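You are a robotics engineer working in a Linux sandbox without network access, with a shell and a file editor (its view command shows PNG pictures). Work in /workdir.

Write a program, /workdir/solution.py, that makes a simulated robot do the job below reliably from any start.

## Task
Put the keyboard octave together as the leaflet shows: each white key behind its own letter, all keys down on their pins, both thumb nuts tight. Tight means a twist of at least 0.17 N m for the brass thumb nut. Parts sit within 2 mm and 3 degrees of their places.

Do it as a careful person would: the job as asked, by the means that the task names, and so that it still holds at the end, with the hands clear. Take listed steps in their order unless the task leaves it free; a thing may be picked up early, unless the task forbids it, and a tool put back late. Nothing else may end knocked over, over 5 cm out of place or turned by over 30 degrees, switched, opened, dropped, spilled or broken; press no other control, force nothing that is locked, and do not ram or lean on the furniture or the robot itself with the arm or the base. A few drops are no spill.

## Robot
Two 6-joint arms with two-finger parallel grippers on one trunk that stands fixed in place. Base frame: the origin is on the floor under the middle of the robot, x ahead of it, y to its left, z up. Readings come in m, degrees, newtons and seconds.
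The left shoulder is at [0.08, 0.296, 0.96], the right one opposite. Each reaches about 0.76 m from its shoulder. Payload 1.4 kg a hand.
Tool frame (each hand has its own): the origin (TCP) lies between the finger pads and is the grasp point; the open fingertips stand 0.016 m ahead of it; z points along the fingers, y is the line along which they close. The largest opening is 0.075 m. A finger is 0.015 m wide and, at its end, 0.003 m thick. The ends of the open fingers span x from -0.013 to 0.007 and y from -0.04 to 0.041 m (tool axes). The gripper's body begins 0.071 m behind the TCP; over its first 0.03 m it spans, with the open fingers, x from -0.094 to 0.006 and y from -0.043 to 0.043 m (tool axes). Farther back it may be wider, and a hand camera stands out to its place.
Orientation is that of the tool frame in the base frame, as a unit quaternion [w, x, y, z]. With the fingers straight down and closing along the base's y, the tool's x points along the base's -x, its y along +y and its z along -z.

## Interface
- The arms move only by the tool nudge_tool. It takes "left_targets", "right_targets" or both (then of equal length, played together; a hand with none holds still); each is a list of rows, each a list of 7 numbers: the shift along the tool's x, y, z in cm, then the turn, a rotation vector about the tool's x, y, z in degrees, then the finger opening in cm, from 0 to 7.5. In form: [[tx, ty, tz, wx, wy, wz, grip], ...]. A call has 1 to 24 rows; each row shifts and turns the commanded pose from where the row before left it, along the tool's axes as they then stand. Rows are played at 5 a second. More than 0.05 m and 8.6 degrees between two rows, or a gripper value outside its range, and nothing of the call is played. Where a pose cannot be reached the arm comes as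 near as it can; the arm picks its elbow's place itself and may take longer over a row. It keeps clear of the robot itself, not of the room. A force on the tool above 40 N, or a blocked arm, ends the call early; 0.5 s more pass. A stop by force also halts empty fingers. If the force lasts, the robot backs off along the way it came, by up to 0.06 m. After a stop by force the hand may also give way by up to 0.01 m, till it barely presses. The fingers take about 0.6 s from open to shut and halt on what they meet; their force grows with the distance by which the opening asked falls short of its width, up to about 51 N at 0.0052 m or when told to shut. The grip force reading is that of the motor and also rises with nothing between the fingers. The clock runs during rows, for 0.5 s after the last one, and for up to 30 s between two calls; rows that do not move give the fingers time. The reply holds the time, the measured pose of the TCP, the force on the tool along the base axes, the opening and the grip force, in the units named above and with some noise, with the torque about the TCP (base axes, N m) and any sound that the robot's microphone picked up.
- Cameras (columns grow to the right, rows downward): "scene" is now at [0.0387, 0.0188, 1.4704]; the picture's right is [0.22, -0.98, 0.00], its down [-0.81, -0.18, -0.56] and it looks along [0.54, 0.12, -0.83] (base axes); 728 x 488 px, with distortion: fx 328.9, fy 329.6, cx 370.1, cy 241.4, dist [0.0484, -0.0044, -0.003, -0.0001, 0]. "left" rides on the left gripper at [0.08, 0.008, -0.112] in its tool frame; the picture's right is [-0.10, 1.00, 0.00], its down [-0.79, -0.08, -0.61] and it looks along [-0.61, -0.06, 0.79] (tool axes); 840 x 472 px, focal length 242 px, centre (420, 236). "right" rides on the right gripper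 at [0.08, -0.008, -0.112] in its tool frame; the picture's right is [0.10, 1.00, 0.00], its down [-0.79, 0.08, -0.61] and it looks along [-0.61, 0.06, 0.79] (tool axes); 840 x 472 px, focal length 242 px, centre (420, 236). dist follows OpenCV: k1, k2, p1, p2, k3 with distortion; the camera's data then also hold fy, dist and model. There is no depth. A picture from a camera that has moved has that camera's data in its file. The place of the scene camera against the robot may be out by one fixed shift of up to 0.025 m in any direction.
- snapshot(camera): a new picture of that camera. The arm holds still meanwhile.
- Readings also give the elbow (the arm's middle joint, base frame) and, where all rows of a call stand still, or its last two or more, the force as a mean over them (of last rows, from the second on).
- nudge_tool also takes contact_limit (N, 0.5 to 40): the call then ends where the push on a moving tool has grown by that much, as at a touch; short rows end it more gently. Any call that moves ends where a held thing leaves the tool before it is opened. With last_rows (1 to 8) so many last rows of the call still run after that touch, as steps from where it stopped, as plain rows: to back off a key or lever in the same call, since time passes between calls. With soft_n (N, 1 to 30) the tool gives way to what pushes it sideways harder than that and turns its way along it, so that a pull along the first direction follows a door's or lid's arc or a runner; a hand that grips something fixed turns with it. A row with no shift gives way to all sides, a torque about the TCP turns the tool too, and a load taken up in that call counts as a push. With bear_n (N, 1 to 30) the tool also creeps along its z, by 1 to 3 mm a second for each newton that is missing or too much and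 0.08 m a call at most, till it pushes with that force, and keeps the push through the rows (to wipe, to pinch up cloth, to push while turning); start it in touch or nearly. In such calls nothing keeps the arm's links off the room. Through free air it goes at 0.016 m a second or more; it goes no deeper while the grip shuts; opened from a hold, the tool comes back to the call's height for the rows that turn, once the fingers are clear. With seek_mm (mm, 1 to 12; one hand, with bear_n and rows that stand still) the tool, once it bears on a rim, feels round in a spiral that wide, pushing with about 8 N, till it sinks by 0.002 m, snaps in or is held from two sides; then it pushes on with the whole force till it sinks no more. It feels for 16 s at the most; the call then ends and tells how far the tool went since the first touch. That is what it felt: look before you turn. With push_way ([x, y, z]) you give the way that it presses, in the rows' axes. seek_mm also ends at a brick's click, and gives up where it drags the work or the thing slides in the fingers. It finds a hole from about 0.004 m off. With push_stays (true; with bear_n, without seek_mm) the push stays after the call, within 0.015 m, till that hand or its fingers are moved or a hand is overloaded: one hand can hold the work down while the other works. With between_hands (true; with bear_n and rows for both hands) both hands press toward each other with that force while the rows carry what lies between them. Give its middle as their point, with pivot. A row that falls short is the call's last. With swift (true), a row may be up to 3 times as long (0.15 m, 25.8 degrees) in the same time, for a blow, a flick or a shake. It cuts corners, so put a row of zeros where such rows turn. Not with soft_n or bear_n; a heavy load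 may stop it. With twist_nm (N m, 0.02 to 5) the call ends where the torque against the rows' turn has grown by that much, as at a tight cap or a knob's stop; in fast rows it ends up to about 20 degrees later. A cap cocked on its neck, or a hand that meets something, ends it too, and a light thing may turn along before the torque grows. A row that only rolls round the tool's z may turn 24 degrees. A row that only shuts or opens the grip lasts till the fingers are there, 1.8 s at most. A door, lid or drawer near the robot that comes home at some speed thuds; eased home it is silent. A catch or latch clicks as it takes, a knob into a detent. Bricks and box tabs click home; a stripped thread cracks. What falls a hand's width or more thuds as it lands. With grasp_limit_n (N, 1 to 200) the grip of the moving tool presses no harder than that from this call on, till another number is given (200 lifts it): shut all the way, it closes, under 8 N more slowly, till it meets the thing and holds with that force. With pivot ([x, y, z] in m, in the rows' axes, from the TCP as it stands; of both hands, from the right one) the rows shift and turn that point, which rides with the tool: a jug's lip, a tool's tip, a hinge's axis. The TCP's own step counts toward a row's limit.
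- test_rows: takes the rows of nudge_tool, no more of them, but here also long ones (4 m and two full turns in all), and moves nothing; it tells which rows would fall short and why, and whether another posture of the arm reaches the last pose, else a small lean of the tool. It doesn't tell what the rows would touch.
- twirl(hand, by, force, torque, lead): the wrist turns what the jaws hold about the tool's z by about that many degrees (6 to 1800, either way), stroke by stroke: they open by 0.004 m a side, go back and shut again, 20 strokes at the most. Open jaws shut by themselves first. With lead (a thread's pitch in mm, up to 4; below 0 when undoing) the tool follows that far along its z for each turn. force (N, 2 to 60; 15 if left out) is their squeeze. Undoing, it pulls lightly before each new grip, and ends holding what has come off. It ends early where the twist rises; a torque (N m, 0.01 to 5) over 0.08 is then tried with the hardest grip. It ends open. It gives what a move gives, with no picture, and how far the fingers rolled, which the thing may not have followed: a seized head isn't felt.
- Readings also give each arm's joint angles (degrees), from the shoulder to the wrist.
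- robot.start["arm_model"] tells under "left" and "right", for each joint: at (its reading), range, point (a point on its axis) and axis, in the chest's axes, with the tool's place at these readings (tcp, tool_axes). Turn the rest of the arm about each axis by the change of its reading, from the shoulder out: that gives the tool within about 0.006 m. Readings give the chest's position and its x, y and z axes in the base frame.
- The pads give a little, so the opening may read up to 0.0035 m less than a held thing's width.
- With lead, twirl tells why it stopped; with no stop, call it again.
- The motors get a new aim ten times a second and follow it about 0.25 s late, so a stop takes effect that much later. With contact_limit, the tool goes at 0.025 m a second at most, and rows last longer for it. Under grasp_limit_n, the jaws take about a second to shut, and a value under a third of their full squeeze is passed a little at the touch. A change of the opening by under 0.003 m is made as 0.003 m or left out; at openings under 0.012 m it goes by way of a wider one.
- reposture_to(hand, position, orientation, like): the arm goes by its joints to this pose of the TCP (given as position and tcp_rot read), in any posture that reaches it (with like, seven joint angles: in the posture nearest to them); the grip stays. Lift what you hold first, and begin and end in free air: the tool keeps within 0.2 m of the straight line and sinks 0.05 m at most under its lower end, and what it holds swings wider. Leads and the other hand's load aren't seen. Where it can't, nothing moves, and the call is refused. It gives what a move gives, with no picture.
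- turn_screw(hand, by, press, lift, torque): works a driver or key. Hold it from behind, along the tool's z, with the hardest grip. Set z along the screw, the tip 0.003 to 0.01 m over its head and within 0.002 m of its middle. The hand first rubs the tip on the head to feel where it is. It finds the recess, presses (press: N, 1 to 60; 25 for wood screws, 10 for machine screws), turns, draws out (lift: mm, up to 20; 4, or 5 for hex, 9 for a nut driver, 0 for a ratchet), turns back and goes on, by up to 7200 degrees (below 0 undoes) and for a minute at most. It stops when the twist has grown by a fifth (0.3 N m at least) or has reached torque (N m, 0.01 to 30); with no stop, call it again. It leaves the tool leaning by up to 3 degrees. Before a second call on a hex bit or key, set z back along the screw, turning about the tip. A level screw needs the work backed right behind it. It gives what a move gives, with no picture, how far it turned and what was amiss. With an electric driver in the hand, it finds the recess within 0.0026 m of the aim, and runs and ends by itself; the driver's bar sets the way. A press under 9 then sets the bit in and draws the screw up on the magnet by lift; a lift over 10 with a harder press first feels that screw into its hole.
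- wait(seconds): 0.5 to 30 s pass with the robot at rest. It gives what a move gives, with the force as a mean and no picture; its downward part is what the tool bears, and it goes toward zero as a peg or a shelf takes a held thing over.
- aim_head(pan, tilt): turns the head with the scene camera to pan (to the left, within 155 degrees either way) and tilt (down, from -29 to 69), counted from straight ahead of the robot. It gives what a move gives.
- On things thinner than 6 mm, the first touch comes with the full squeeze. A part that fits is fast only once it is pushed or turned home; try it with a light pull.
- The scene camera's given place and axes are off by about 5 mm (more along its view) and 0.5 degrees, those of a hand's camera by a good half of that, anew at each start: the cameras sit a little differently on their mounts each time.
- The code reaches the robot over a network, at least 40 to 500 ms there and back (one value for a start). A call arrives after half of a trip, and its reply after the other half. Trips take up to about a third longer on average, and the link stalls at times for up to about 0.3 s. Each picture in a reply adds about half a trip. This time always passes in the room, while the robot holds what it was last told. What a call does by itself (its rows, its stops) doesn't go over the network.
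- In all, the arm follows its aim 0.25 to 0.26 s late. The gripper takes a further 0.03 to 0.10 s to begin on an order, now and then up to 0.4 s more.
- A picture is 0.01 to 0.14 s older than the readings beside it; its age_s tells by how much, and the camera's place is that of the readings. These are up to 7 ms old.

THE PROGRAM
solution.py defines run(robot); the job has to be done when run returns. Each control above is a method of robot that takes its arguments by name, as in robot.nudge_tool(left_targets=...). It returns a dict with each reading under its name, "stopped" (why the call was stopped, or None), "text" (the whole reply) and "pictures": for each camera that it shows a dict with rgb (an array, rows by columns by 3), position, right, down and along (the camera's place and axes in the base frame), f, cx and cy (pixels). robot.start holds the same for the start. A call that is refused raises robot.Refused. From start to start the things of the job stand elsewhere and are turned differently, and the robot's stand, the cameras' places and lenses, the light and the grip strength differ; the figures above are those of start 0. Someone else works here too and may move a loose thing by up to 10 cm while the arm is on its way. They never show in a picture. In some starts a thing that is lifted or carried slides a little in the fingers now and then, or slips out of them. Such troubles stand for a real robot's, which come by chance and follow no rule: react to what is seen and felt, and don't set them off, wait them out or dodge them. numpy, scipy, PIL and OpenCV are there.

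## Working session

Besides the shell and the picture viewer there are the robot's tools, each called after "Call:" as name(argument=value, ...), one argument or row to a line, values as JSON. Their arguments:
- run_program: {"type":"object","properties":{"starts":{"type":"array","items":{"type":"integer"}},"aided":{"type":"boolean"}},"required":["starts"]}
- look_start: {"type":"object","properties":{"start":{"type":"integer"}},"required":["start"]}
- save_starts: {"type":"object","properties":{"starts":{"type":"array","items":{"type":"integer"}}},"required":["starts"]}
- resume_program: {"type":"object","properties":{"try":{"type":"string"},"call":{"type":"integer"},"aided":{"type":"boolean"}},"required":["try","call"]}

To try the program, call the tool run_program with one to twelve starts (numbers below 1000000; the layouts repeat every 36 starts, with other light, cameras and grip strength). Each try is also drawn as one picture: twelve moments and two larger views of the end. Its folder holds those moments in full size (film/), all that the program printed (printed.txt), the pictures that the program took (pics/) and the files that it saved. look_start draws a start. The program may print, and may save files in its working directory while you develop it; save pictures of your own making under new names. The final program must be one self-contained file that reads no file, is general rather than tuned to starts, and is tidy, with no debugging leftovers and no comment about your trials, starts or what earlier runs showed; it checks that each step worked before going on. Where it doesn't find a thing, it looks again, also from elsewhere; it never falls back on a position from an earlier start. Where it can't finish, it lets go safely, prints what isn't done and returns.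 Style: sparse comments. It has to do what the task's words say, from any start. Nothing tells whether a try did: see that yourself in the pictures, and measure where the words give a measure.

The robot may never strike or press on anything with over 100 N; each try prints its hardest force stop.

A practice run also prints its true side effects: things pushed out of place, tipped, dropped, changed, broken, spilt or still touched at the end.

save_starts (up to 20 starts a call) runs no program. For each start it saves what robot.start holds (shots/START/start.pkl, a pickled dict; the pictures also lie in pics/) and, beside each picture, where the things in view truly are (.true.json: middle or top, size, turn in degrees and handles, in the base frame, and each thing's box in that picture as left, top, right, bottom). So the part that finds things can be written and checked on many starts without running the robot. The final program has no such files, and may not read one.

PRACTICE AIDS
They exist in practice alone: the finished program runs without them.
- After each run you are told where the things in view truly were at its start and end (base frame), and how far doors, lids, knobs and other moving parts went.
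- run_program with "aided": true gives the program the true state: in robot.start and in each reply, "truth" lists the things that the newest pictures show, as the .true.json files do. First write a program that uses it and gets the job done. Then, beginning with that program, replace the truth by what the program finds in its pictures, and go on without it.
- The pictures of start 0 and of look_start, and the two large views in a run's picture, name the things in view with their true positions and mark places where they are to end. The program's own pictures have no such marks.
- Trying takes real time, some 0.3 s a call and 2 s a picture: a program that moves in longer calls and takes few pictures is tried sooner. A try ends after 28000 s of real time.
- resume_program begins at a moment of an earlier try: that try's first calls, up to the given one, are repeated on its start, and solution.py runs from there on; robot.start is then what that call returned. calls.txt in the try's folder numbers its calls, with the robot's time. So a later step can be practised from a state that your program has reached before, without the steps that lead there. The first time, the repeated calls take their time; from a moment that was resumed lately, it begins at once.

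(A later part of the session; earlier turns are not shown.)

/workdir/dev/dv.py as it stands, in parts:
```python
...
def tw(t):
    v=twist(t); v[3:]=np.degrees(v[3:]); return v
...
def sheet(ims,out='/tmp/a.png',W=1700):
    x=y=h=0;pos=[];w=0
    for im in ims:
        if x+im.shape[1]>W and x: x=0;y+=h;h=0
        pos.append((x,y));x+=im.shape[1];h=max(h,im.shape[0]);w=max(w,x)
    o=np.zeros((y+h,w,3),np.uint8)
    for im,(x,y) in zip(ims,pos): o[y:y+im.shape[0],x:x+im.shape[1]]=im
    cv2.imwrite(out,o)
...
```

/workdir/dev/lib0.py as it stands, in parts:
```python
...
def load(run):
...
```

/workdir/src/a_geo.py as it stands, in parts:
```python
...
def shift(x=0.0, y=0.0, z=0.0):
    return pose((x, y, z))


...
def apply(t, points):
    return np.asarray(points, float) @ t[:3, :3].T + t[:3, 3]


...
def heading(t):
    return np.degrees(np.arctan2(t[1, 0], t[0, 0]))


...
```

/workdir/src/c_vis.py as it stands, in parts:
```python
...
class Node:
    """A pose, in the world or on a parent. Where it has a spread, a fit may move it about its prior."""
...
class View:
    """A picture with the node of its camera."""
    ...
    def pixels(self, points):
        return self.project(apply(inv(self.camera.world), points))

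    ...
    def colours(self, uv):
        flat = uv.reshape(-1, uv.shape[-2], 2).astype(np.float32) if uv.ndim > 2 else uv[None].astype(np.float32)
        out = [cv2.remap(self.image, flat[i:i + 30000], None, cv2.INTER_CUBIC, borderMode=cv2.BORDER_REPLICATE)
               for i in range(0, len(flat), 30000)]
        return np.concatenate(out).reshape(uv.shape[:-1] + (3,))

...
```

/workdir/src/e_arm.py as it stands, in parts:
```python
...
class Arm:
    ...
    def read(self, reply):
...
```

```bash
cd /workdir && cat src/g_plan.py dev/simplan.py dev/ex.py dev/dv.py dev/lib0.py solution.py
```

```text
# ---------------------------------------------------------------- planning

class Part(Node):
    def __init__(self, kind, local, parent=None):
        super().__init__(local, SHAPES[kind], parent)
        self.kind = kind

    @property
    def middle(self):
        return apply(self.world, middle_of(self.kind))


def middle_of(kind):
    corners = np.vstack(SHAPES[kind].corners)
    return (corners.min(0) + corners.max(0)) / 2 * [1, 1, 0]


def alike(kind):
    """The turns that leave a part of this kind as it was."""
    return np.array(LIKENESS.get(kind, [EYE]))


def body_points(kind):
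    """Points on the underside of a part."""
    low, high = (np.array([f(c, axis=0) for c in SHAPES[kind].corners]) for f in (np.min, np.max))
    return np.array([(x, y, 0.0) for a, b in zip(low, high) if a[2] < 5
                     for x in np.linspace(a[0], b[0], int((b[0] - a[0]) / 11) + 2)
                     for y in np.linspace(a[1], b[1], int((b[1] - a[1]) / 15) + 2)])


def hand_points(arm, opening):
    """Points on the fingers, and a little outside the gripper's body and the camera."""
    finger = [(6, 17), (6, 9), (6, 0), (6, -12), (6, -27), (7, -45), (-7.7, 13), (-15, 5), (-23, -4), (-34, -16), (-48, -32)]
    points = [(x, side * (opening / 2 + y), z) for x, z in finger for side in (1, -1)
              for y in (0, np.interp(z, [-42, -11.5, 17], [20, 7.7, 3]))]
    wide = 47 + opening / 4
    points += [(x, y, -54 + min(x + 50, 0) / 4) for x in np.linspace(-98, 15, 7) for y in np.linspace(-wide, wide, 7)]
    housing = [(x + 9 * (1 if arm.name == "right" else -1), y, z) for x in (-23, -8, 8, 23) for y in (-23, 0, 23) for z in (-26, 3)]
    return np.vstack([points, apply(arm.mount, housing)])


def finger_pose(x, y, z, yaw, tilt):
    """The tool's pose that has the lowest corner of the fingers at this place."""
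    return shift(x, y, z) @ grip_axes(yaw, tilt) @ shift(-6, 0, -17)


class Grasp:
    """A hold of a part: along is where the finger ends lie on it, and tip how high."""

    def __init__(self, along, tip, tilt, width, yaw=0, aside=0.0, final=False, cost=0.0):
        self.pose = finger_pose(along, aside, tip, yaw, tilt)
        self.tip, self.tilt, self.width, self.final = tip, tilt, width, final
        self.cost = cost + ((tilt - 20) / 30) ** 2


def grasps_of(kind):
    out = []
    for tilt in (5, 12, 20, 28, 36, 42, 47, 51):
        if kind in LETTERS:
            i = LETTERS.index(kind)
            tip = 10.0 if kind == "F" else 4.0
            out += [Grasp(x + tilt / 4, tip, tilt, TAILS[i], final=tilt < 45, cost=cost) for x, cost in ((-30, 0), (-46, 0.5))]
            out += [Grasp(x, 4, tilt, TAILS[i], yaw, cost=0.3) for x, yaw in ((-62, 0), (-45, 180), (-10, 180), (16, 180))]
            out += [Grasp(-113, 4, tilt, 22.5, 0, head_y(i), cost=0.3), Grasp(-95, 4, tilt, 22.5, 180, head_y(i), cost=0.3)]
        elif kind == "black":
            out += [Grasp(x, 17.5, tilt, 10.4, final=tilt < 45, cost=cost) for x, cost in ((-22, 0), (-38, 0.5))]
            out += [Grasp(x, 17.5, tilt, 10.4, yaw, cost=0.3) for x, yaw in ((-64, 0), (-18, 180), (-45, 180))]
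        elif kind == "cheek":
            out += [Grasp(x, 13, tilt, 26.8, final=tilt < 45, cost=cost) for x, cost in ((-38, 0), (-56, 0.4))]
            out += [Grasp(x, 9, tilt, 26.8, cost=cost) for x, cost in ((-75, 0.2), (-100, 0.5), (-122, 1.0))]
        elif kind == "rail":
            out += [Grasp(x, 4, tilt, 17.8, final=tilt < 40, cost=cost) for x, cost in ((-55, 0), (-30, 0.3), (-78, 0.4), (0, 0.8))]
        else:
            out.append(Grasp(tilt / 8 - 6, 3, tilt, 23.7, final=tilt < 50))
    return out


class Relief:
    """How high things stand on the table, on a grid."""
    CORNER, CELL, SIZE = np.array([100.0, -760.0]), 2.0, (450, 720)

    def __init__(self, things, clutter):
        self.heights = clutter.astype(np.float32)
        for thing in things:
            self.add(thing)
        self.grow()

    @classmethod
    def cells(cls, points):
        return (points[..., :2] - cls.CORNER) / cls.CELL

    @classmethod
    def patch(cls, points):
        mask = np.zeros(cls.SIZE, np.uint8)
        return cv2.fillConvexPoly(mask, cv2.convexHull(np.round(cls.cells(points)[:, ::-1]).astype(np.int32)), 1) > 0

    def add(self, thing):
        solids = list(thing.shape.corners)
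        if thing.kind == "leaflet":
            solids = [np.array([(x, y, (a + 12) * 1.73) for x in (a - 6, 240) for y in (-218, 218)]) for a in range(0, 150, 12)]
        if thing.kind == "frame":
            solids += [np.array([(x + dx, y, z) for dx in (-3, 3) for y in (-80, 80)])
                       for x, z in ((PIN_X, PIN_TOP), (1.7, GUIDE_TOP), (-46.4, GUIDE_TOP))]
            solids += [np.array([(STUD_X + dx, y + dy, STUD_TOP) for dx in (-6, 6) for dy in (-6, 6)]) for y in (STUD_Y, -STUD_Y)]
        for corners in solids:
            corners = apply(thing.world, corners)
            self.heights = np.maximum(self.heights, self.patch(corners) * np.float32(corners[:, 2].max() - TABLE))

    def grow(self):
        self.grown = [cv2.dilate(self.heights, cv2.getStructuringElement(cv2.MORPH_ELLIPSE, (n, n))) for n in (3, 9, 17)]

    @classmethod
    def sample(cls, layer, poses, points):
        """The layer's values under these points at each pose, and the points' heights."""
        world = points.astype(np.float32) @ poses[:, :3, :3].transpose(0, 2, 1).astype(np.float32) + poses[:, None, :3, 3]
        cells = np.clip(np.round(cls.cells(world)).astype(int), 0, np.array(cls.SIZE) - 1)
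        return layer[cells[..., 0], cells[..., 1]], world[..., 2] - TABLE

    def room(self, poses, points, margin=0):
        """The least height of the points above what stands under them, at each pose."""
        under, height = self.sample(self.grown[margin], poses, points)
        return (height - under).min(1)


def strain(arm, tools, opening, relief=None):
    """What it costs to bring the tool to each pose from above. It is infinite where that can't be done."""
    slack = np.minimum(arm.slack(tools), arm.slack(shift(z=40) @ tools))
    cost = np.where(slack > 7, 10 / np.maximum(slack, 1), np.inf)
    able = np.nonzero(slack > 7)[0]
    if relief is not None and len(able):
        points = hand_points(arm, opening)
        cost[able] += np.where(relief.room(tools[able], points) > 0, relief.room(tools[able], points, 1) <= 0, np.inf)
    return cost


class Planner:
    """Finds holds and resting places that lead a part of one kind to its seat."""

    def __init__(self, arms, kind, relief, ground):
        self.kind, self.relief, self.ground = kind, relief, ground
        self.holds = [(arm, grasp) for arm in arms for grasp in grasps_of(kind)]

    def table(self, poses, seated=False):
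        """Costs of each hold at each pose, and the pose among its likenesses that it suits best."""
        options = poses[:, None] @ alike(self.kind)
        costs = np.full((len(self.holds),) + options.shape[:2], np.inf)
        for cost, (arm, grasp) in zip(costs, self.holds):
            if grasp.final or not seated:
                cost[:] = grasp.cost + strain(arm, options.reshape(-1, 4, 4) @ grasp.pose, grasp.width + 10,
                                              None if seated else self.relief).reshape(cost.shape)
        return costs.min(2), options[np.arange(len(poses)), costs.argmin(2)]

    def spots(self):
        """Free resting places and their costs."""
        yaws = [0] if self.kind == "nut" else range(0, 360 // len(alike(self.kind)), 15)
        cells = np.argwhere(self.ground[::8, ::8] & (self.relief.grown[1][::8, ::8] == 0)) * 8 * Relief.CELL + Relief.CORNER
        poses = np.concatenate([np.tile(shift(z=TABLE) @ turn(z=yaw) @ shift(*-middle_of(self.kind)), (len(cells), 1, 1))
                                for yaw in yaws])
        poses[:, :2, 3] += np.tile(cells, (len(yaws), 1))
        points = body_points(self.kind)
        poses = poses[Relief.sample(self.ground, poses, points)[0].all(1) & (self.relief.room(poses, points, 1) > -1)]
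        costs = 0.7 * (self.relief.room(poses, points, 2) < -1)
        keep = np.random.default_rng(0).permutation(len(poses))[:2500 // len(alike(self.kind))]
        return poses[keep], costs[keep]

    def routes(self, seat, stops):
        """For each hold the cost of the rest of the way, and where it sets the part down (None is the seat)."""
        cost = self.table(seat[None], True)[0][:, 0]
        ends = [None] * len(cost)
        if stops:
            poses, extra = self.spots()
            table, turned = self.table(poses)
            for _ in range(stops if len(poses) else 0):
                onward = table + (table + cost[:, None]).min(0) + extra + 4
                for i, spot in enumerate(onward.argmin(1)):
                    if onward[i, spot] < cost[i] or self.parking:
                        cost[i], ends[i] = onward[i, spot], turned[i, spot]
        return cost, ends

    def carry(self, start, seat, parking=False):
        """The first leg from start: cost, arm, grasp, the pose to take the part for and where to set it down."""
        self.parking = parking
        first, turned = (t[:, 0] for t in self.table(start[None]))
        best = (np.inf,)
        for stops in ((2,) if parking else (0, 2)) if np.isfinite(first).any() else ():
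            if best[0] > 7:
                cost, ends = self.routes(seat, stops)
                cost = cost + first + np.array([np.inf if parking and end is None else 0 for end in ends])
                i = cost.argmin()
                best = (cost[i], *self.holds[i], turned[i], ends[i])
        return best if np.isfinite(best[0]) else None

    def drag(self, start):
        """A way to draw a part nearer with a fingertip on its top: the arm and the tool's first and last pose."""
        corners = np.vstack(SHAPES[self.kind].corners)
        low, high = corners.min(0), corners.max(0)
        top = 16.0 if self.kind in LETTERS else high[2]
        ends = {"nut": [(0, 0)], "black": [(-68, 0), (-12, 0)]}.get(self.kind, [(low[0] + 15, 0), (high[0] - 15, 0)])
        middle, points, options = middle_of(self.kind), body_points(self.kind), []
        for arm in {arm for arm, _ in self.holds}:
            for x, y in ends:
                spot = np.array([x, middle[1] if x < middle[0] else y, top])
                first = apply(start, spot)
                radial = np.degrees(np.arctan2(*(first - arm.chain.points[0])[1::-1]))
                for way in radial + np.arange(-60, 61, 15):
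                    poses = trail(start, spot, middle, -turn(z=way)[:3, 0] * 10, 15)
                    hits = np.cumsum(self.relief.room(poses, points) < -1)
                    for n in (5, 9, 14):
                        for tilt in (30, 40, 48, 54):
                            tools = np.array([finger_pose(*apply(p, spot), radial, tilt) for p in poses[:n + 1:n // 4]]
                                             + [finger_pose(*apply(poses[n], spot), radial, tilt)])
                            cost = strain(arm, tools, 0, self.relief).max() + tilt / 30 + n / 15 + hits[n] / 2
                            if np.isfinite(cost) and Relief.sample(self.ground, poses[n:n + 1], points)[0].mean() > 0.7:
                                options.append((cost, poses[n], arm, tools[0], tools[-1]))
        if not options:
            return None
        after = self.table(np.array([option[1] for option in options]))[0].min(0)
        return options[np.argmin(np.minimum(after, 9) + [option[0] for option in options])][2:]


def trail(start, spot, middle, step, count):
    """The poses of a part that is drawn along by one spot, and swings in behind it."""
    poses = [start]
    for _ in range(count):
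        point = apply(poses[-1], spot)
        lever = (point - apply(poses[-1], middle)) * [1.6, 1.6, 0]
        swing = np.degrees(np.cross(lever, step)[2] / (lever @ lever + 400))
        poses.append(shift(*point + step) @ turn(z=swing) @ shift(*-point) @ poses[-1])
    return np.array(poses)


def seats():
    """Name, kind and pose on the frame of each part, in the leaflet's order."""
    out = [(f"key {k}", k, shift(PIN_X, y, FELT)) for k, y in zip(LETTERS, WHITE_Y)]
    out += [(f"black key {k} sharp", "black", shift(PIN_X, y, FELT)) for k, y in zip("CDFGA", BLACK_Y)]
    sides = (("left", STUD_Y), ("right", -STUD_Y))
    out += [(f"{side} cheek block", "cheek", shift(STUD_X, y, BOARD)) for side, y in sides]
    out += [("stop rail", "rail", shift(STUD_X, 0, CHEEK_TOP) @ turn(z=90))]
    return out + [(f"{side} thumb nut", "nut", shift(STUD_X, y, RAIL_TOP)) for side, y in sides]
exec(open('/workdir/dev/dv.py').read())
LY=pickle.load(open('/workdir/dev/layouts.pkl','rb'))
def sim(s):
    st=pickle.load(open('/workdir/shots/%d/start.pkl'%s,'rb'))
    class R: start=st
    arms=[Arm(R,'left'),Arm(R,'right')]; c,F,tp=LY[s]
    parts=[Part(LETTERS[k] if k in range(7) else k,T) for k,T in tp if k!='frame']; frame=Part('frame',F); leaf=Part('leaflet',F@shift(168))
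    pts=np.vstack([apply(p.world,np.vstack(p.shape.corners)) for p in parts+[frame]])
    ground=cv2.dilate(Relief.patch(pts).astype(np.uint8),np.ones((7,7)))>0
    clutter=Relief.patch(apply(F,[[x,y,0] for x in(-200,100) for y in(-490,-700)]))*55.
    tx=max(370,pts[:,0].min()+84); goal=shift(tx-F[0,3])@F; out='%d (%d,%d)->%d:'%(s,F[0,3],F[1,3],tx)
    lane=np.vstack([apply(T,[[x,y,0] for x in(-96,92) for y in(-118,118)]) for T in(F,goal)]); lane=Relief.patch(lane)
    placed=[]
    def bring(name,kind,seat,part=None,extra=None):
        o=''
        for leg in range(5):
            best=None
            for p in [part] if part else [p for p in parts if p.kind==kind]:
                rel=Relief([x for x in parts if x is not p]+placed+[frame,leaf]+(extra or []),clutter); P=Planner(arms,kind,rel,ground&~lane if extra else ground)
                r=P.carry(p.world,seat,bool(extra))
                if r and(best is None or r[0]<best[0][0]): best=(r,p)
                if best and best[0][0]<6: break
            if best is None:
                d=P.drag(p.world)
                if d is None: return o+'FAIL'
                a,t0,t1=d; sp=apply(inv(p.world),apply(t0,[6,0,17])); st_=(t1-t0)[:3,3]; p.local=trail(p.world,sp,middle_of(kind),st_/10,10)[-1]; o+='d'; continue
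            (cost,arm,g,turned,end),p=best; o+=arm.name[0].upper()+str(g.tilt)
            if end is None: parts.remove(p); p.local=seat; placed.append(p); return o
            p.local=end
            if extra: return o
        return o+'LOOP'
    for p in list(parts):
        if Relief.sample(lane,p.world[None],body_points(p.kind))[0].any():
            seat=[t for n,k,t in seats() if k==p.kind][0]; out+=' park %s %s'%(p.kind,bring('',p.kind,goal@seat,p,[Part('frame',goal)]))
    frame.local=goal; out+=' |'
    for name,kind,seat in seats():
        if kind=='nut' and not any(p.kind=='nut' for p in parts): parts.append(Part('nut',[T for k,T in tp if k=='nut'][0] if any(k=='nut' for k,T in tp) else F@shift(0,-300)))
        out+=' '+kind[0]+':'+bring(name,kind,goal@seat)
    return out
for s in map(int,sys.argv[1:]):
    t=time.time(); print(sim(s),'%.0fs'%(time.time()-t),flush=True)
exec(open('/workdir/dev/dv.py').read())
from lib0 import Log
SH={**{i:white_shape(i) for i in range(7)},'black':black_shape(),'cheek':cheek_shape(),'rail':rail_shape(),'nut':nut_shape(),'frame':frame_shape()}
LY=pickle.load(open('/workdir/dev/layouts.pkl','rb'))
_n=[0]
def show(name,scene):
    e=Edges(*scene); e.search(1.5); _n[0]+=1
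    if len(e.uv)>3: cv2.imwrite('d%03d_%s.jpg'%(_n[0],name),draw(e,2),[1,92])
def grasp(s,tilt,tip,yaw=0):
    return shift(s,0,tip)@grip_axes(yaw,tilt)@shift(-6,0,-17)
def calibrate(A,frame,home):
    side=1 if A.name=='left' else -1; shots=[]; sights=[]
    c=frame.world[:3,3]; aim=np.degrees(np.arctan2(c[1]-300*side,c[0]-60))
    for dx,dy,dz,yaw,tilt,op in [(0,0,150,0,15,75),(-20,40,130,-25,25,30),(-30,-40,130,25,5,75),(10,20,120,-10,35,14),(-40,0,170,40,10,50),(-20,0,130,-40,10,75)]:
        for back in range(0,200,20):
            g=shift(c[0],c[1],TABLE)@turn(z=aim*0.6)@shift(dx-30-back,dy,dz)@grip_axes(yaw,tilt)
            if A.joints(g) is not None: break
        A.grip=op; A.move(g); v,tool,hand=A.look((20,4)); shots.append((v,tool,hand,A.q,A.opening))
    fit_mount(A,[(s[0],s[4]) for s in shots])
    for v,tool,hand,q,op in shots:
        if sights: fit_arm(A,sights)
        tool.local=tool.prior=A.model(q); find_hand(v,tool,frame,[hand],(17,3.2) if len(sights)<2 else (5,1.2)); fit([(v,[frame],[hand])],(2,1.5,1.5))
        print(A.name,'cal %.2f %d'%(frame.score,frame.seen),end='; ')
        if frame.score>0.75: sights.append((q,tool.local))
    m=fit_arm(A,sights).reshape(-1,6)*[1,1,1,.25,.25,.25]
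    print('\n',A.offsets,tw(A.base),'res',m.std(0),'mount',tw(A.mount))
def travel(A,goal,z=850):
    up=lambda t: shift(z=max(0,z-t[2,3]))@t
    A.move(up(A.pose),up(goal),goal)
def pick(A,part,G,width,others,force=200):
    A.fix=EYE; A.grip=60; travel(A,shift(z=45)@part.world@G)
    for h,sp in ((45,10),(18,2)):
        if h<45: A.grip=width+18; A.move(shift(z=h)@part.world@G)
        v,tool,hand=A.look(); tool.sigma=None; part.sigma=np.r_[8,8,2.5,np.radians([.4,.4,8])]; p0=part.world
        find(v,part,others,[hand],[(sp,1),(sp,1),(0,0),(0,0),(0,0),(sp*.6,1)]); print('see %.2f'%part.score,tw(inv(p0)@part.world)); show('see',(v,[part],others+[hand])); part.sigma=None
    g=part.world@G; A.move(g,pace=10); A.settle(g,(1.5,1,.7,1,1,1)); A.squeeze(0,force); print('grip',A.opening,A.reply[A.name+'_grip_force'],tw(inv(g)@A.pose))
    local=inv(A.pose)@part.world; A.move(shift(z=30)@A.pose,pace=12)
    part.local=inv(G)@shift((G@local)[0,3],0,(G@local)[2,3]); part.prior=part.local.copy(); part.sigma=np.r_[2,.5,2,np.radians([.5,2,.5])]
    v,tool,hand=A.look(); tool.sigma=None; part.parent=tool; fit([(v,[part],[hand])],(5,3,2,1.5,1.5)); show('held',(v,[part],[hand]))
    print('held %.2f'%part.score,tw(inv(part.prior)@part.local),np.sqrt(np.diag(part.cov))*[1,1,1,57,57,57])
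def sight(A,part,frame,placed,B=None,name='s',wide=False):
    v,tool,hand=A.look(); part.parent=tool
    sc=[(v,[frame,part]+placed,[hand])]; fit(sc,(5,3,2,1.5) if wide else (2.5,1.5,1.5)); A.fix=tool.local@inv(A.pose)@A.fix; show(name,sc[0])
    own=part.world; sco=(frame.score,part.score); both=None
    if B is not None:
        keep=part.local,tool.local
        w,t2,h2=B.look(); s2=(w,[frame]+placed,[h2,hand,part]); sg=tool.sigma; tool.sigma=None; ps=part.sigma; part.sigma=None; fit([s2],(5,3,2,1.5)); B.fix=t2.local@inv(B.pose)@B.fix; tool.sigma=sg; part.sigma=ps
        sc.append((w,[frame,part]+placed,[h2,hand])); fit(sc,(2.5,1.5,1.5,1.5)); show(name+'B',sc[1]); both=part.world
        part.local,tool.local=keep
    return own,both,sco
import sys,glob,os,pickle,json,time
sys.path.insert(0,'/workdir/dev')
for _f in sorted(glob.glob('/workdir/src/*.py')): exec(compile(open(_f).read(),_f,'exec'))
from lib0 import load,q2R
np.set_printoptions(suppress=True,linewidth=220,precision=2)
def pic(p):
    d=dict(p); d['rgb']=cv2.imread(p['file'])[:,:,::-1].copy(); return d
def campose(p): return pose(np.array(p['position'])*1000,Rotation.from_matrix(np.array([p['right'],p['down'],p['along']]).T).as_matrix())
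def toolpose(r,h): return pose(np.array(r[h+'_position'])*1000,q2R(r[h+'_tcp_rot']))
def tw(t):
    v=twist(t); v[3:]=np.degrees(v[3:]); return v
def draw(edges,sc=3,box=None,flip=True,pad=15):
    v=edges.view; uv=edges.uv
    if box is None:
        lo=np.maximum(uv.min(0)-pad,0).astype(int); hi=np.minimum(uv.max(0)+pad,v.size).astype(int)
    else: lo,hi=np.array(box[:2]),np.array(box[2:])
    im=cv2.resize(v.rgb[lo[1]:hi[1],lo[0]:hi[0],::-1],None,fx=sc,fy=sc,interpolation=cv2.INTER_CUBIC).copy()
    m=edges.misses() if hasattr(edges,'target') else np.zeros(len(uv)); tr=getattr(edges,'trust',np.ones(len(uv)))
    for p,n,e,t in zip(uv,edges.normal,m,tr):
        q=(p+0.5-lo)*sc-0.5; a=n[::-1]*[1,-1]*sc*0.5
        col=(255,120,0) if t<0.08 else (0,255,0) if abs(e)<0.5 else (0,255,255) if abs(e)<1 else (0,0,255)
        cv2.line(im,tuple(np.round((q-a)*16).astype(int)),tuple(np.round((q+a)*16).astype(int)),col,1,cv2.LINE_AA,4)
    return im[::-1,::-1].copy() if flip else im
def sheet(ims,out='/tmp/a.png',W=1700):
    x=y=h=0;pos=[];w=0
    for im in ims:
        if x+im.shape[1]>W and x: x=0;y+=h;h=0
        pos.append((x,y));x+=im.shape[1];h=max(h,im.shape[0]);w=max(w,x)
    o=np.zeros((y+h,w,3),np.uint8)
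    for im,(x,y) in zip(ims,pos): o[y:y+im.shape[0],x:x+im.shape[1]]=im
    cv2.imwrite(out,o)
def snaps(run):
    last=None
    for name,kw,r,tag in load(run):
        if 'left_position' in r: last=r
        if name=='snapshot': yield kw['camera'],r['pictures'][kw['camera']],last,tag
import numpy as np, time, pickle, os
from scipy.spatial.transform import Rotation as Rot
def q2R(q): return Rot.from_quat([q[1],q[2],q[3],q[0]]).as_matrix()
def R2q(R):
    q=Rot.from_matrix(R).as_quat(); return [q[3],q[0],q[1],q[2]]
def rv(v): return Rot.from_rotvec(v).as_matrix()
def logR(R): return Rot.from_matrix(R).as_rotvec()
def Rz(a): return rv([0,0,np.radians(a)])
def Ry(a): return rv([0,np.radians(a),0])
def Rx(a): return rv([np.radians(a),0,0])
DOWN=np.diag([-1.,1,-1])
def ori(yaw,tilt): return Rz(yaw)@Ry(-tilt)@DOWN
J=[0,1,3,4,5,6]
class Kin:
    def __init__(s,m,chest):
        s.at=np.array(m['at'])[J]; s.rng=np.array(m['range'])[J]
        s.pt=np.array(m['point'])[J]+chest; s.ax=np.array(m['axis'],float)[J]; s.ax/=np.linalg.norm(s.ax,axis=1)[:,None]
        s.tcp=np.array(m['tcp'])+chest
        u,_,vt=np.linalg.svd(np.array(m['tool_axes']).T); s.R=u@vt
    def fk(s,q,jac=False):
        R=np.eye(3);t=np.zeros(3);A=[];P=[]
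        for i in range(6):
            A.append(R@s.ax[i]);P.append(R@s.pt[i]+t)
            r=rv(s.ax[i]*np.radians(q[i]-s.at[i])); t=t+R@(s.pt[i]-r@s.pt[i]); R=R@r
        p=R@s.tcp+t
        if jac:
            A=np.array(A);P=np.array(P)
            return p,R@s.R,np.vstack([np.cross(A,p-P).T,A.T])
        return p,R@s.R
    def ik(s,p,R,q0=None):
        q=np.array(s.at if q0 is None else q0,float)
        for i in range(60):
            pp,RR,Jm=s.fk(q,True)
            e=np.r_[p-pp,0.2*logR(R@RR.T)]; Jm[3:]*=0.2
            if np.linalg.norm(e)<1e-5: break
            d=np.linalg.solve(Jm.T@Jm+1e-5*np.eye(6),Jm.T@e); d*=min(1,0.4/np.abs(d).max())
            q=np.clip(q+np.degrees(d),s.rng[:,0],s.rng[:,1])
        return q,np.linalg.norm(e)
class Arm:
    def __init__(s,robot,h):
        s.r=robot;s.h=h;st=robot.start
        s.kin=Kin(st['arm_model'][h],np.array(st['chest position'])) if 'arm_model' in st else None
        s.read(st); s.cp=s.p.copy(); s.cR=s.R.copy(); s.g=s.open*100
    def read(s,r):
        h=s.h; s.last=r
        s.p=np.array(r[h+'_position']); s.R=q2R(r[h+'_tcp_rot']); s.open=r[h+'_opening']; s.f=np.array(r[h+'_force']); s.q=np.array(r[h+'_joint angles'])[J]
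    def rows(s,p,R,g=None,step=0.03,astep=7,n=None):
        if g is not None: s.g=g
        g=min(7.5,s.g)
        w=logR(s.cR.T@R); d=p-s.cp
        if n is None: n=int(max(1,np.ceil(np.linalg.norm(d)/step),np.ceil(np.degrees(np.linalg.norm(w))/astep)))
        out=[]
        for i in range(n):
            out.append([*(100*s.cR.T@d/n),*np.degrees(w/n),g]); s.cR=s.cR@rv(w/n)
        s.cp=np.array(p,float); s.cR=R.copy()
        return [[float(x) for x in r] for r in out]
    def go(s,p,R,g=None,step=0.03,still=0,n=None,**kw):
        rows=s.rows(np.array(p,float),R,g,step,n=n)+[[0,0,0,0,0,0,float(min(7.5,s.g))]]*still
        for i in range(0,len(rows),24):
            t=time.time()
            r=s.r.nudge_tool(**{s.h+'_targets':rows[i:i+24]},**kw); s.read(r); s.dt=time.time()-t
            if r['stopped']: print('STOP',r['stopped']); break
        return r
    def rep(s,tag=''):
        print(tag,s.h,'t',s.last['t'],'cmd',s.cp.round(4),'err mm',((s.p-s.cp)*1000).round(1),'deg',np.degrees(logR(s.R@s.cR.T)).round(2),'F',s.f,'q',s.q,'open',s.open,'pics',list(s.last.get('pictures',{})),'dt %.1f'%s.dt)
class Log:
    def __init__(s,robot):
        s.robot=robot; s.start=robot.start; s.Refused=robot.Refused; s.f=open('log.pkl','wb'); s.tag=''; s.put('start',{},robot.start)
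    def put(s,name,kw,r):
        d={k:v for k,v in r.items() if k!='pictures'}
        d['pictures']={c:{k:v for k,v in p.items() if k!='rgb'} for c,p in r.get('pictures',{}).items()}
        pickle.dump((name,kw,d,s.tag),s.f); s.f.flush()
    def __getattr__(s,name):
        fn=getattr(s.robot,name)
        def call(**kw):
            r=fn(**kw); s.put(name,kw,r); return r
        return call
def load(run):
    import glob,cv2
    d=glob.glob('/workdir/runs/%03d_*'%run)[0] if isinstance(run,int) else run
    f=open(d+'/log.pkl','rb'); out=[]
    while True:
        try: out.append(pickle.load(f))
        except Exception: break
    files={c:sorted(glob.glob(d+'/pics/*_%s.png'%c),key=lambda x:int(os.path.basename(x).split('_')[0])) for c in('left','right','scene')}
    for e in out:
        for c,p in e[2]['pictures'].items():
            p['file']=files[c].pop(0) if files[c] else None
    return out
exec(open('/workdir/dev/ex.py').read())
def run(robot):
    robot=Log(robot); cam,F,tp=LY[5]; frame=Node(F,SH['frame']); parts=[Node(T,SH[k]) for k,T in tp]
    L,R=Arm(robot,'left'),Arm(robot,'right')
    calibrate(L,frame,0); travel(L,shift(330,330,880)@grip_axes(0,10)); calibrate(R,frame,0)
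    placed=[]
    for i,s in ((0,-24),(1,-45),(2,-24)):
        part=parts[i]; G=grasp(s,20,4); others=[p for p in parts if p is not part]+[frame]
        T=F@shift(PIN_X,WHITE_Y[i],FELT)
        for dy in range(150,260,10):
            o=shift(-45,-dy,85)@pose(T[:3,3])@grip_axes(70,30)
            if R.joints(o) is not None: break
        R.move(o)
        pick(L,part,G,TAILS[i],others)
        goal=lambda h: T@shift(z=h)@inv(part.local)
        travel(L,goal(36),860); own,both,sc=sight(L,part,frame,placed,None,wide=True)
        L.move(goal(26),pace=8); pt=part.local[:3,3]; scale=(.35,.35,.7,1,1,.25)
        for k in range(4):
            own,both,sc=sight(L,part,frame,placed,R); e=tw(inv(T)@own); print('hover',e,'both',tw(inv(T)@both),np.round(sc,2))
            if k and np.abs(e[:2]).max()<.5: break
            L.settle(goal(25),scale,pt)
        for h in (23,21,19):
            L.settle(goal(h),(.5,.5,.7,1,1,.4),pt,6); own,both,sc=sight(L,part,frame,placed,R); print(h,tw(inv(T)@own),'both',tw(inv(T)@both),np.round(sc,2),L.force,'slip',tw(inv(part.prior)@part.local))
        for h in (11,6,0.5):
            L.move(goal(h),pace=5,learn=False); own,both,sc=sight(L,part,frame,placed,R); print(h,tw(inv(T)@own),'both',tw(inv(T)@both),np.round(sc,2),L.force,'slip',tw(inv(part.prior)@part.local))
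            if h==11: L.settle(goal(h),(3,3,2,1,1,.25),pt,6)
        L.squeeze(TAILS[i]+5); L.move(shift(z=40)@L.pose,pace=10); L.grip=60; L.move(shift(-20,0,10)@L.pose)
        part.parent=frame; part.local=part.prior=inv(F)@T; part.sigma=np.r_[2,2,3,np.radians([1,2,1])]
        own,both,sc=sight(L,Node(EYE,Shape()) if 0 else Node(shift(z=-500),SH['nut']),frame,placed+[part],None,'end'); print('END',tw(inv(T)@part.world),'%.2f'%part.score)
        part.sigma=None; placed.append(part)
```

View /workdir/start0/pics/000_scene.png

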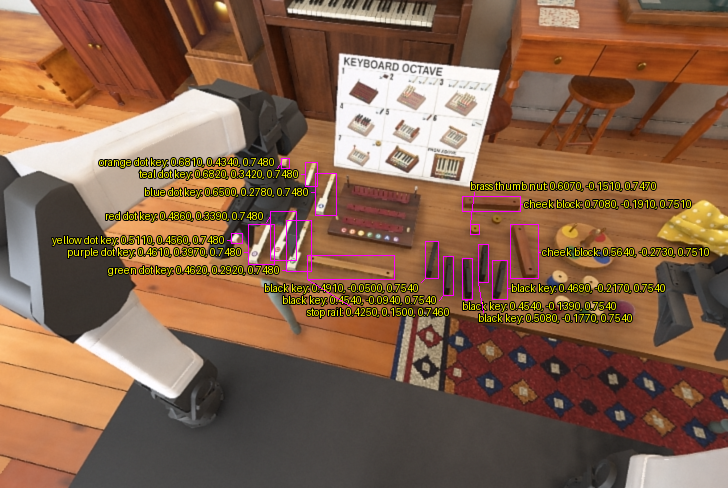

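```bash
cd /workdir && ls runs runs/011* runs/011*/film shots/5 shots/5/pics && cat shots/5/pics/000_scene.json | head -c 1200; echo; python3 -c "
import json
t=json.load(open('shots/5/pics/000_scene.true.json'));print(json.dumps(t)[:3500])"
```

```text
runs:
003_start4
004_start5
005_start5
006_start5
007_start5
008_start5
009_start5
010_start5
011_start5

runs/011_start5:
calls.txt
d001_see.jpg
d002_see.jpg
d003_held.jpg
d004_s.jpg
d005_s.jpg
d006_sB.jpg
d007_s.jpg
d008_sB.jpg
d009_s.jpg
d010_sB.jpg
d011_s.jpg
d012_sB.jpg
d013_s.jpg
d014_sB.jpg
d015_s.jpg
d016_sB.jpg
d017_s.jpg
d018_sB.jpg
d019_s.jpg
d020_sB.jpg
d021_s.jpg
d022_sB.jpg
d023_end.jpg
d024_see.jpg
d025_see.jpg
d026_held.jpg
d027_s.jpg
d028_s.jpg
d029_sB.jpg
d030_s.jpg
d031_sB.jpg
d032_s.jpg
d033_sB.jpg
d034_s.jpg
d035_sB.jpg
d036_s.jpg
d037_sB.jpg
d038_s.jpg
d039_sB.jpg
d040_s.jpg
d041_sB.jpg
d042_s.jpg
d043_sB.jpg
d044_s.jpg
d045_sB.jpg
d046_s.jpg
d047_sB.jpg
d048_end.jpg
d049_see.jpg
d050_see.jpg
d051_held.jpg
d052_s.jpg
d053_s.jpg
d054_sB.jpg
d055_s.jpg
d056_sB.jpg
d057_s.jpg
d058_sB.jpg
d059_s.jpg
d060_sB.jpg
d061_s.jpg
d062_sB.jpg
d063_s.jpg
d064_sB.jpg
d065_s.jpg
d066_sB.jpg
d067_s.jpg
d068_sB.jpg
d069_s.jpg
d070_sB.jpg
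d071_end.jpg
film
film.png
log.pkl
pics
printed.txt
solution.py

runs/011_start5/film:
00_0s.png
01_18s.png
02_40s.png
03_65s.png
04_84s.png
05_101s.png
06_112s.png
07_135s.png
08_160s.png
09_187s.png
10_221s.png
11_253s.png

shots/5:
pics
start.pkl

shots/5/pics:
000_left.json
000_left.png
000_left.true.json
000_right.json
000_right.png
000_right.true.json
000_scene.json
000_scene.png
000_scene.true.json
{"position": [0.0296, 0.0118, 1.461], "right": [0.1546, -0.988, 0.0], "down": [-0.8785, -0.1375, -0.4574], "along": [0.4519, 0.0707, -0.8892], "f": 377.2, "cx": 370.1, "cy": 241.4, "fy": 378.0, "dist": [0.0484, -0.0044, -0.003, -0.0001, 0], "model": "radial", "age_s": 0.021}
{"time_s": 0.0, "things": [{"name": "red dot key", "centre": [0.336, 0.336, 0.748], "size": [0.022, 0.15, 0.016], "yaw": -90.0, "tilt": 0, "foot_top_z": [0.74, 0.756], "box": [223, 223, 254, 294]}, {"name": "orange dot key", "centre": [0.522, 0.404, 0.748], "size": [0.022, 0.15, 0.016], "yaw": -94.0, "tilt": 0, "foot_top_z": [0.74, 0.756], "box": [219, 198, 233, 210]}, {"name": "yellow dot key", "centre": [0.323, 0.448, 0.748], "size": [0.022, 0.15, 0.016], "yaw": -84.0, "tilt": 0, "foot_top_z": [0.74, 0.756], "box": [169, 231, 201, 292]}, {"name": "green dot key", "centre": [0.323, 0.294, 0.748], "size": [0.023, 0.15, 0.016], "yaw": -91.0, "tilt": 0, "foot_top_z": [0.74, 0.756], "box": [241, 232, 272, 303]}, {"name": "teal dot key", "centre": [0.514, 0.349, 0.748], "size": [0.022, 0.15, 0.016], "yaw": -94.0, "tilt": 0, "foot_top_z": [0.74, 0.756], "box": [243, 181, 266, 217]}, {"name": "blue dot key", "centre": [0.518, 0.303, 0.748], "size": [0.022, 0.15, 0.016], "yaw": -91.0, "tilt": 0, "foot_top_z": [0.74, 0.756], "box": [264, 159, 288, 218]}, {"name": "purple dot key", "centre": [0.309, 0.396, 0.748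], "size": [0.023, 0.15, 0.016], "yaw": -91.0, "tilt": 0, "foot_top_z": [0.74, 0.756], "box": [187, 231, 228, 302]}, {"name": "black key", "centre": [0.301, -0.04, 0.754], "size": [0.012, 0.103, 0.028], "yaw": -91.0, "tilt": 0, "foot_top_z": [0.74, 0.768], "box": [416, 274, 429, 327]}, {"name": "black key", "centre": [0.352, -0.076, 0.754], "size": [0.012, 0.103, 0.028], "yaw": -94.0, "tilt": 0, "foot_top_z": [0.74, 0.768], "box": [436, 257, 446, 304]}, {"name": "black key", "centre": [0.289, -0.133, 0.754], "size": [0.012, 0.103, 0.028], "yaw": -79.0, "tilt": 0, "foot_top_z": [0.74, 0.768], "box": [462, 286, 481, 341]}, {"name": "black key", "centre": [0.294, -0.173, 0.754], "size": [0.012, 0.103, 0.028], "yaw": -89.0, "tilt": 0, "foot_top_z": [0.74, 0.768], "box": [488, 286, 499, 341]}, {"name": "black key", "centre": [0.314, -0.253, 0.754], "size": [0.012, 0.103, 0.028], "yaw": -67.0, "tilt": 0, "foot_top_z": [0.74, 0.768], "box": [519, 283, 553, 338]}, {"name": "cheek block", "centre": [0.499, -0.044, 0.751], "size": [0.027, 0.15, 0.022], "yaw": -94.0, "tilt": 0, "foot_top_z": [0.74, 0.761]}, {"name": "cheek block", "centre": [0.506, -0.134, 0.751], "size": [0.027, 0.15, 0.022], "yaw": -89.0, "tilt": 0, "foot_top_z": [0.74, 0.761], "box": [472, 184, 482, 193]}, {"name": "stop rail", "centre": [0.241, 0.147, 0.746], "size": [0.222, 0.018, 0.012], "yaw": 80.0, "tilt": 0, "foot_top_z": [0.74, 0.752], "box": [267, 293, 379, 340]}, {"name": "brass thumb nut", "centre": [0.432, -0.221, 0.747], "size": [0.024, 0.024, 0.014], "yaw": -104.0, "tilt": 0, "foot_top_z": [0.74, 0.754], "box": [510, 245, 523, 258]}]}
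```

```bash
cd /workdir && cat > /tmp/t1.py <<'E'
exec(open('/workdir/dev/dv.py').read())
LY=pickle.load(open('/workdir/dev/layouts.pkl','rb'))
ims=[]
for s in range(36):
    c,F,tp=LY[s]
    r=[T for k,T in tp if k=='rail']
    rr=tw(inv(F)@r[0]) if r else None
    print(s,F[:2,3].round(),round(heading(F),1),'rail',None if rr is None else (rr[:2].round(),round(heading(inv(F)@r[0]))),len(tp))
    if s<12:
        im=np.full((300,550,3),255,np.uint8)
        P=lambda p:np.round(np.c_[(550-p[:,1])/2,(800-p[:,0])/2]).astype(np.int32)
        for k,T in tp+[('frame',F),('leaflet',F@shift(168))]:
            for cs in SHAPES[LETTERS[k] if k in range(7) else k].corners:
                cv2.polylines(im,[cv2.convexHull(P(apply(T,cs)))],True,(0,0,0),1)
        cv2.polylines(im,[P(apply(F,[[-242,-700,0],[-242,355,0],[300,355,0]]))],False,(0,0,255),1)
        for y in(300,-300): cv2.circle(im,tuple(map(int,P(np.array([[60,y]]))[0])),285,(255,0,0),1)
        cv2.putText(im,str(s),(5,20),0,.7,(0,0,0),2); ims.append(im)
sheet(ims)
E
OMP_NUM_THREADS=1 python3 /tmp/t1.py
```

```text
0 [600. 120.] 0.1 rail (array([-175.,   30.]), 90) 16
1 [601.  70.] -0.0 rail (array([-169.,  -15.]), 103) 16
2 [501. -35.] 0.0 rail (array([-164.,   22.]), -79) 16
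3 [602.  64.] -0.5 rail (array([-198.,   26.]), 86) 16
4 [451. 115.] 0.1 rail (array([-144.,  -29.]), 104) 16
5 [452. 119.] 0.1 rail (array([-211.,   29.]), -100) 16
6 [500. -30.] 0.2 rail (array([-145.,  -16.]), 103) 16
7 [450.  20.] 0.3 rail (array([-156.,   23.]), 110) 16
8 [552. 115.] 0.1 rail (array([-199.,   11.]), 83) 16
9 [500.  20.] 0.2 rail (array([-174.,   10.]), -95) 16
10 [551. -30.] 0.0 rail (array([-163.,  -34.]), -75) 16
11 [600. -30.] 0.0 rail (array([-177.,  -22.]), 81) 16
12 [451. -30.] 0.1 rail (array([-168.,   20.]), 86) 16
13 [600. -35.] -0.0 rail (array([-129.,  -25.]), 85) 16
14 [550.  20.] 0.1 rail (array([-173.,   19.]), 70) 16
15 [600.  70.] 0.1 rail (array([-184.,  -32.]), 82) 16
16 [601.  66.] -0.2 rail (array([-172.,  -26.]), -62) 16
17 [451.  19.] 0.1 rail (array([-175.,   33.]), -71) 16
18 [501. 114.] -0.5 rail (array([-146.,   32.]), 101) 16
19 [500. -81.] 0.3 rail (array([-191.,    5.]), 94) 16
20 [500.  70.] -0.1 rail (array([-170.,  -30.]), -107) 16
21 [601.  70.] 0.2 rail (array([-221.,  -84.]), -86) 16
22 [500. -80.] 0.2 rail (array([-179.,    4.]), 87) 16
23 [551. -30.] 0.3 rail (array([-167.,  -29.]), 101) 16
24 [450.  70.] 0.0 rail (array([-138.,  -22.]), 90) 16
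25 [452. -33.] -0.0 rail (array([-202.,    4.]), 91) 16
26 [551. -30.] 0.2 rail (array([-178.,   21.]), 74) 16
27 [601. -30.] 0.2 rail (array([-147.,  -15.]), 106) 16
28 [501.  16.] 0.2 rail (array([-126.,    2.]), 91) 16
29 [552. -81.] 0.1 rail (array([-142.,   21.]), 84) 16
30 [451. -30.] -0.1 rail (array([-196.,  -12.]), 90) 16
31 [602. -32.] 0.1 rail (array([-154.,   21.]), -76) 16
32 [554. 115.] 0.1 rail (array([-163.,  -20.]), 109) 16
33 [551. 120.] 0.1 rail (array([-166.,    5.]), 82) 16
34 [451.  18.] 0.1 rail (array([-161.,   -5.]), 80) 16
35 [500. -30.] 0.0 rail (array([-187.,  -13.]), -86) 16
```

View /tmp/a.png

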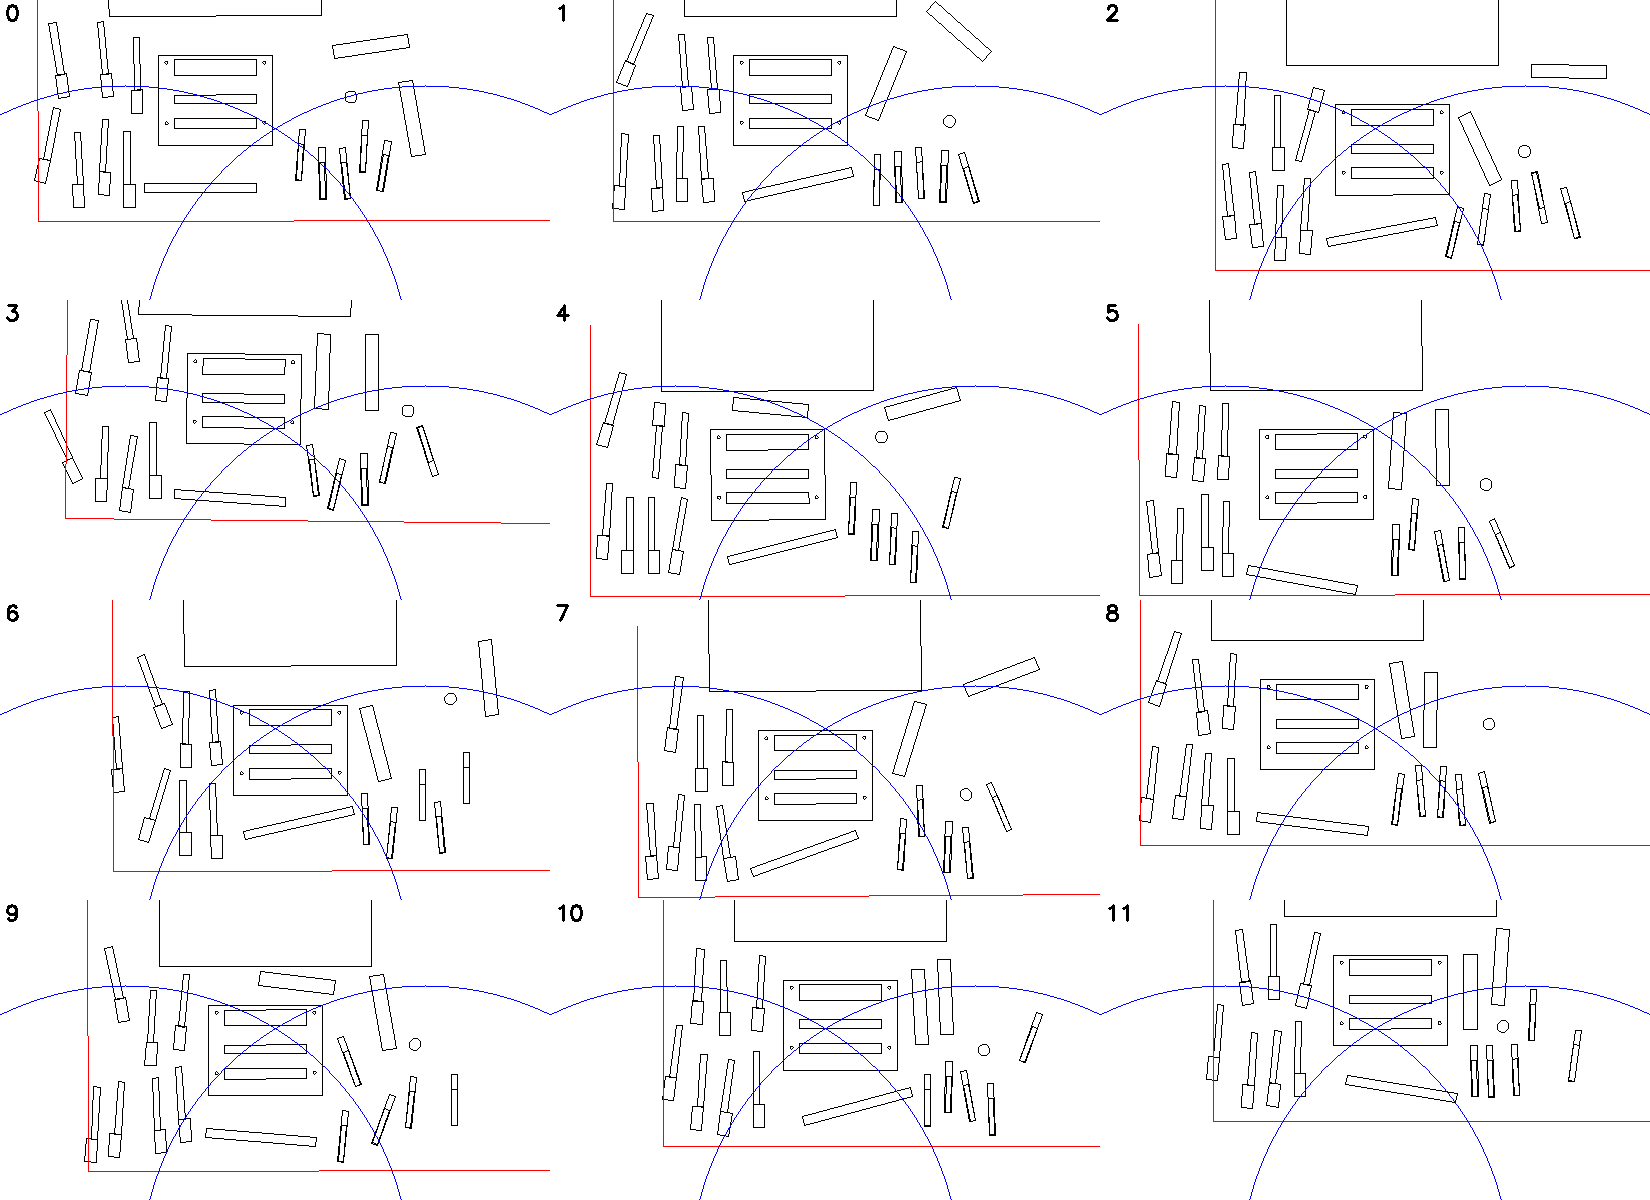

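```bash
cd /workdir && cat > /tmp/t2.py <<'E'
exec(open('/workdir/dev/dv.py').read())
LY=pickle.load(open('/workdir/dev/layouts.pkl','rb'))
ims=[]
for s in range(0,36,3):
    st=pickle.load(open('/workdir/shots/%d/start.pkl'%s,'rb')); c,F,tp=LY[s]
    v=View(st['pictures']['scene'],Node(c))
    X,Y=np.meshgrid(np.arange(300,-330,-2.4),np.arange(480,-820,-2.4),indexing='ij')
    P=apply(F,np.stack([X,Y,0*X],-1))
    im=np.clip(v.colours(v.pixels(P)),0,255).astype(np.uint8)[:,:,::-1].copy()
    cv2.putText(im,str(s),(5,20),0,.7,(0,0,255),2); ims.append(im)
sheet(ims)
E
OMP_NUM_THREADS=1 python3 /tmp/t2.py
```

```text
(no output)
```

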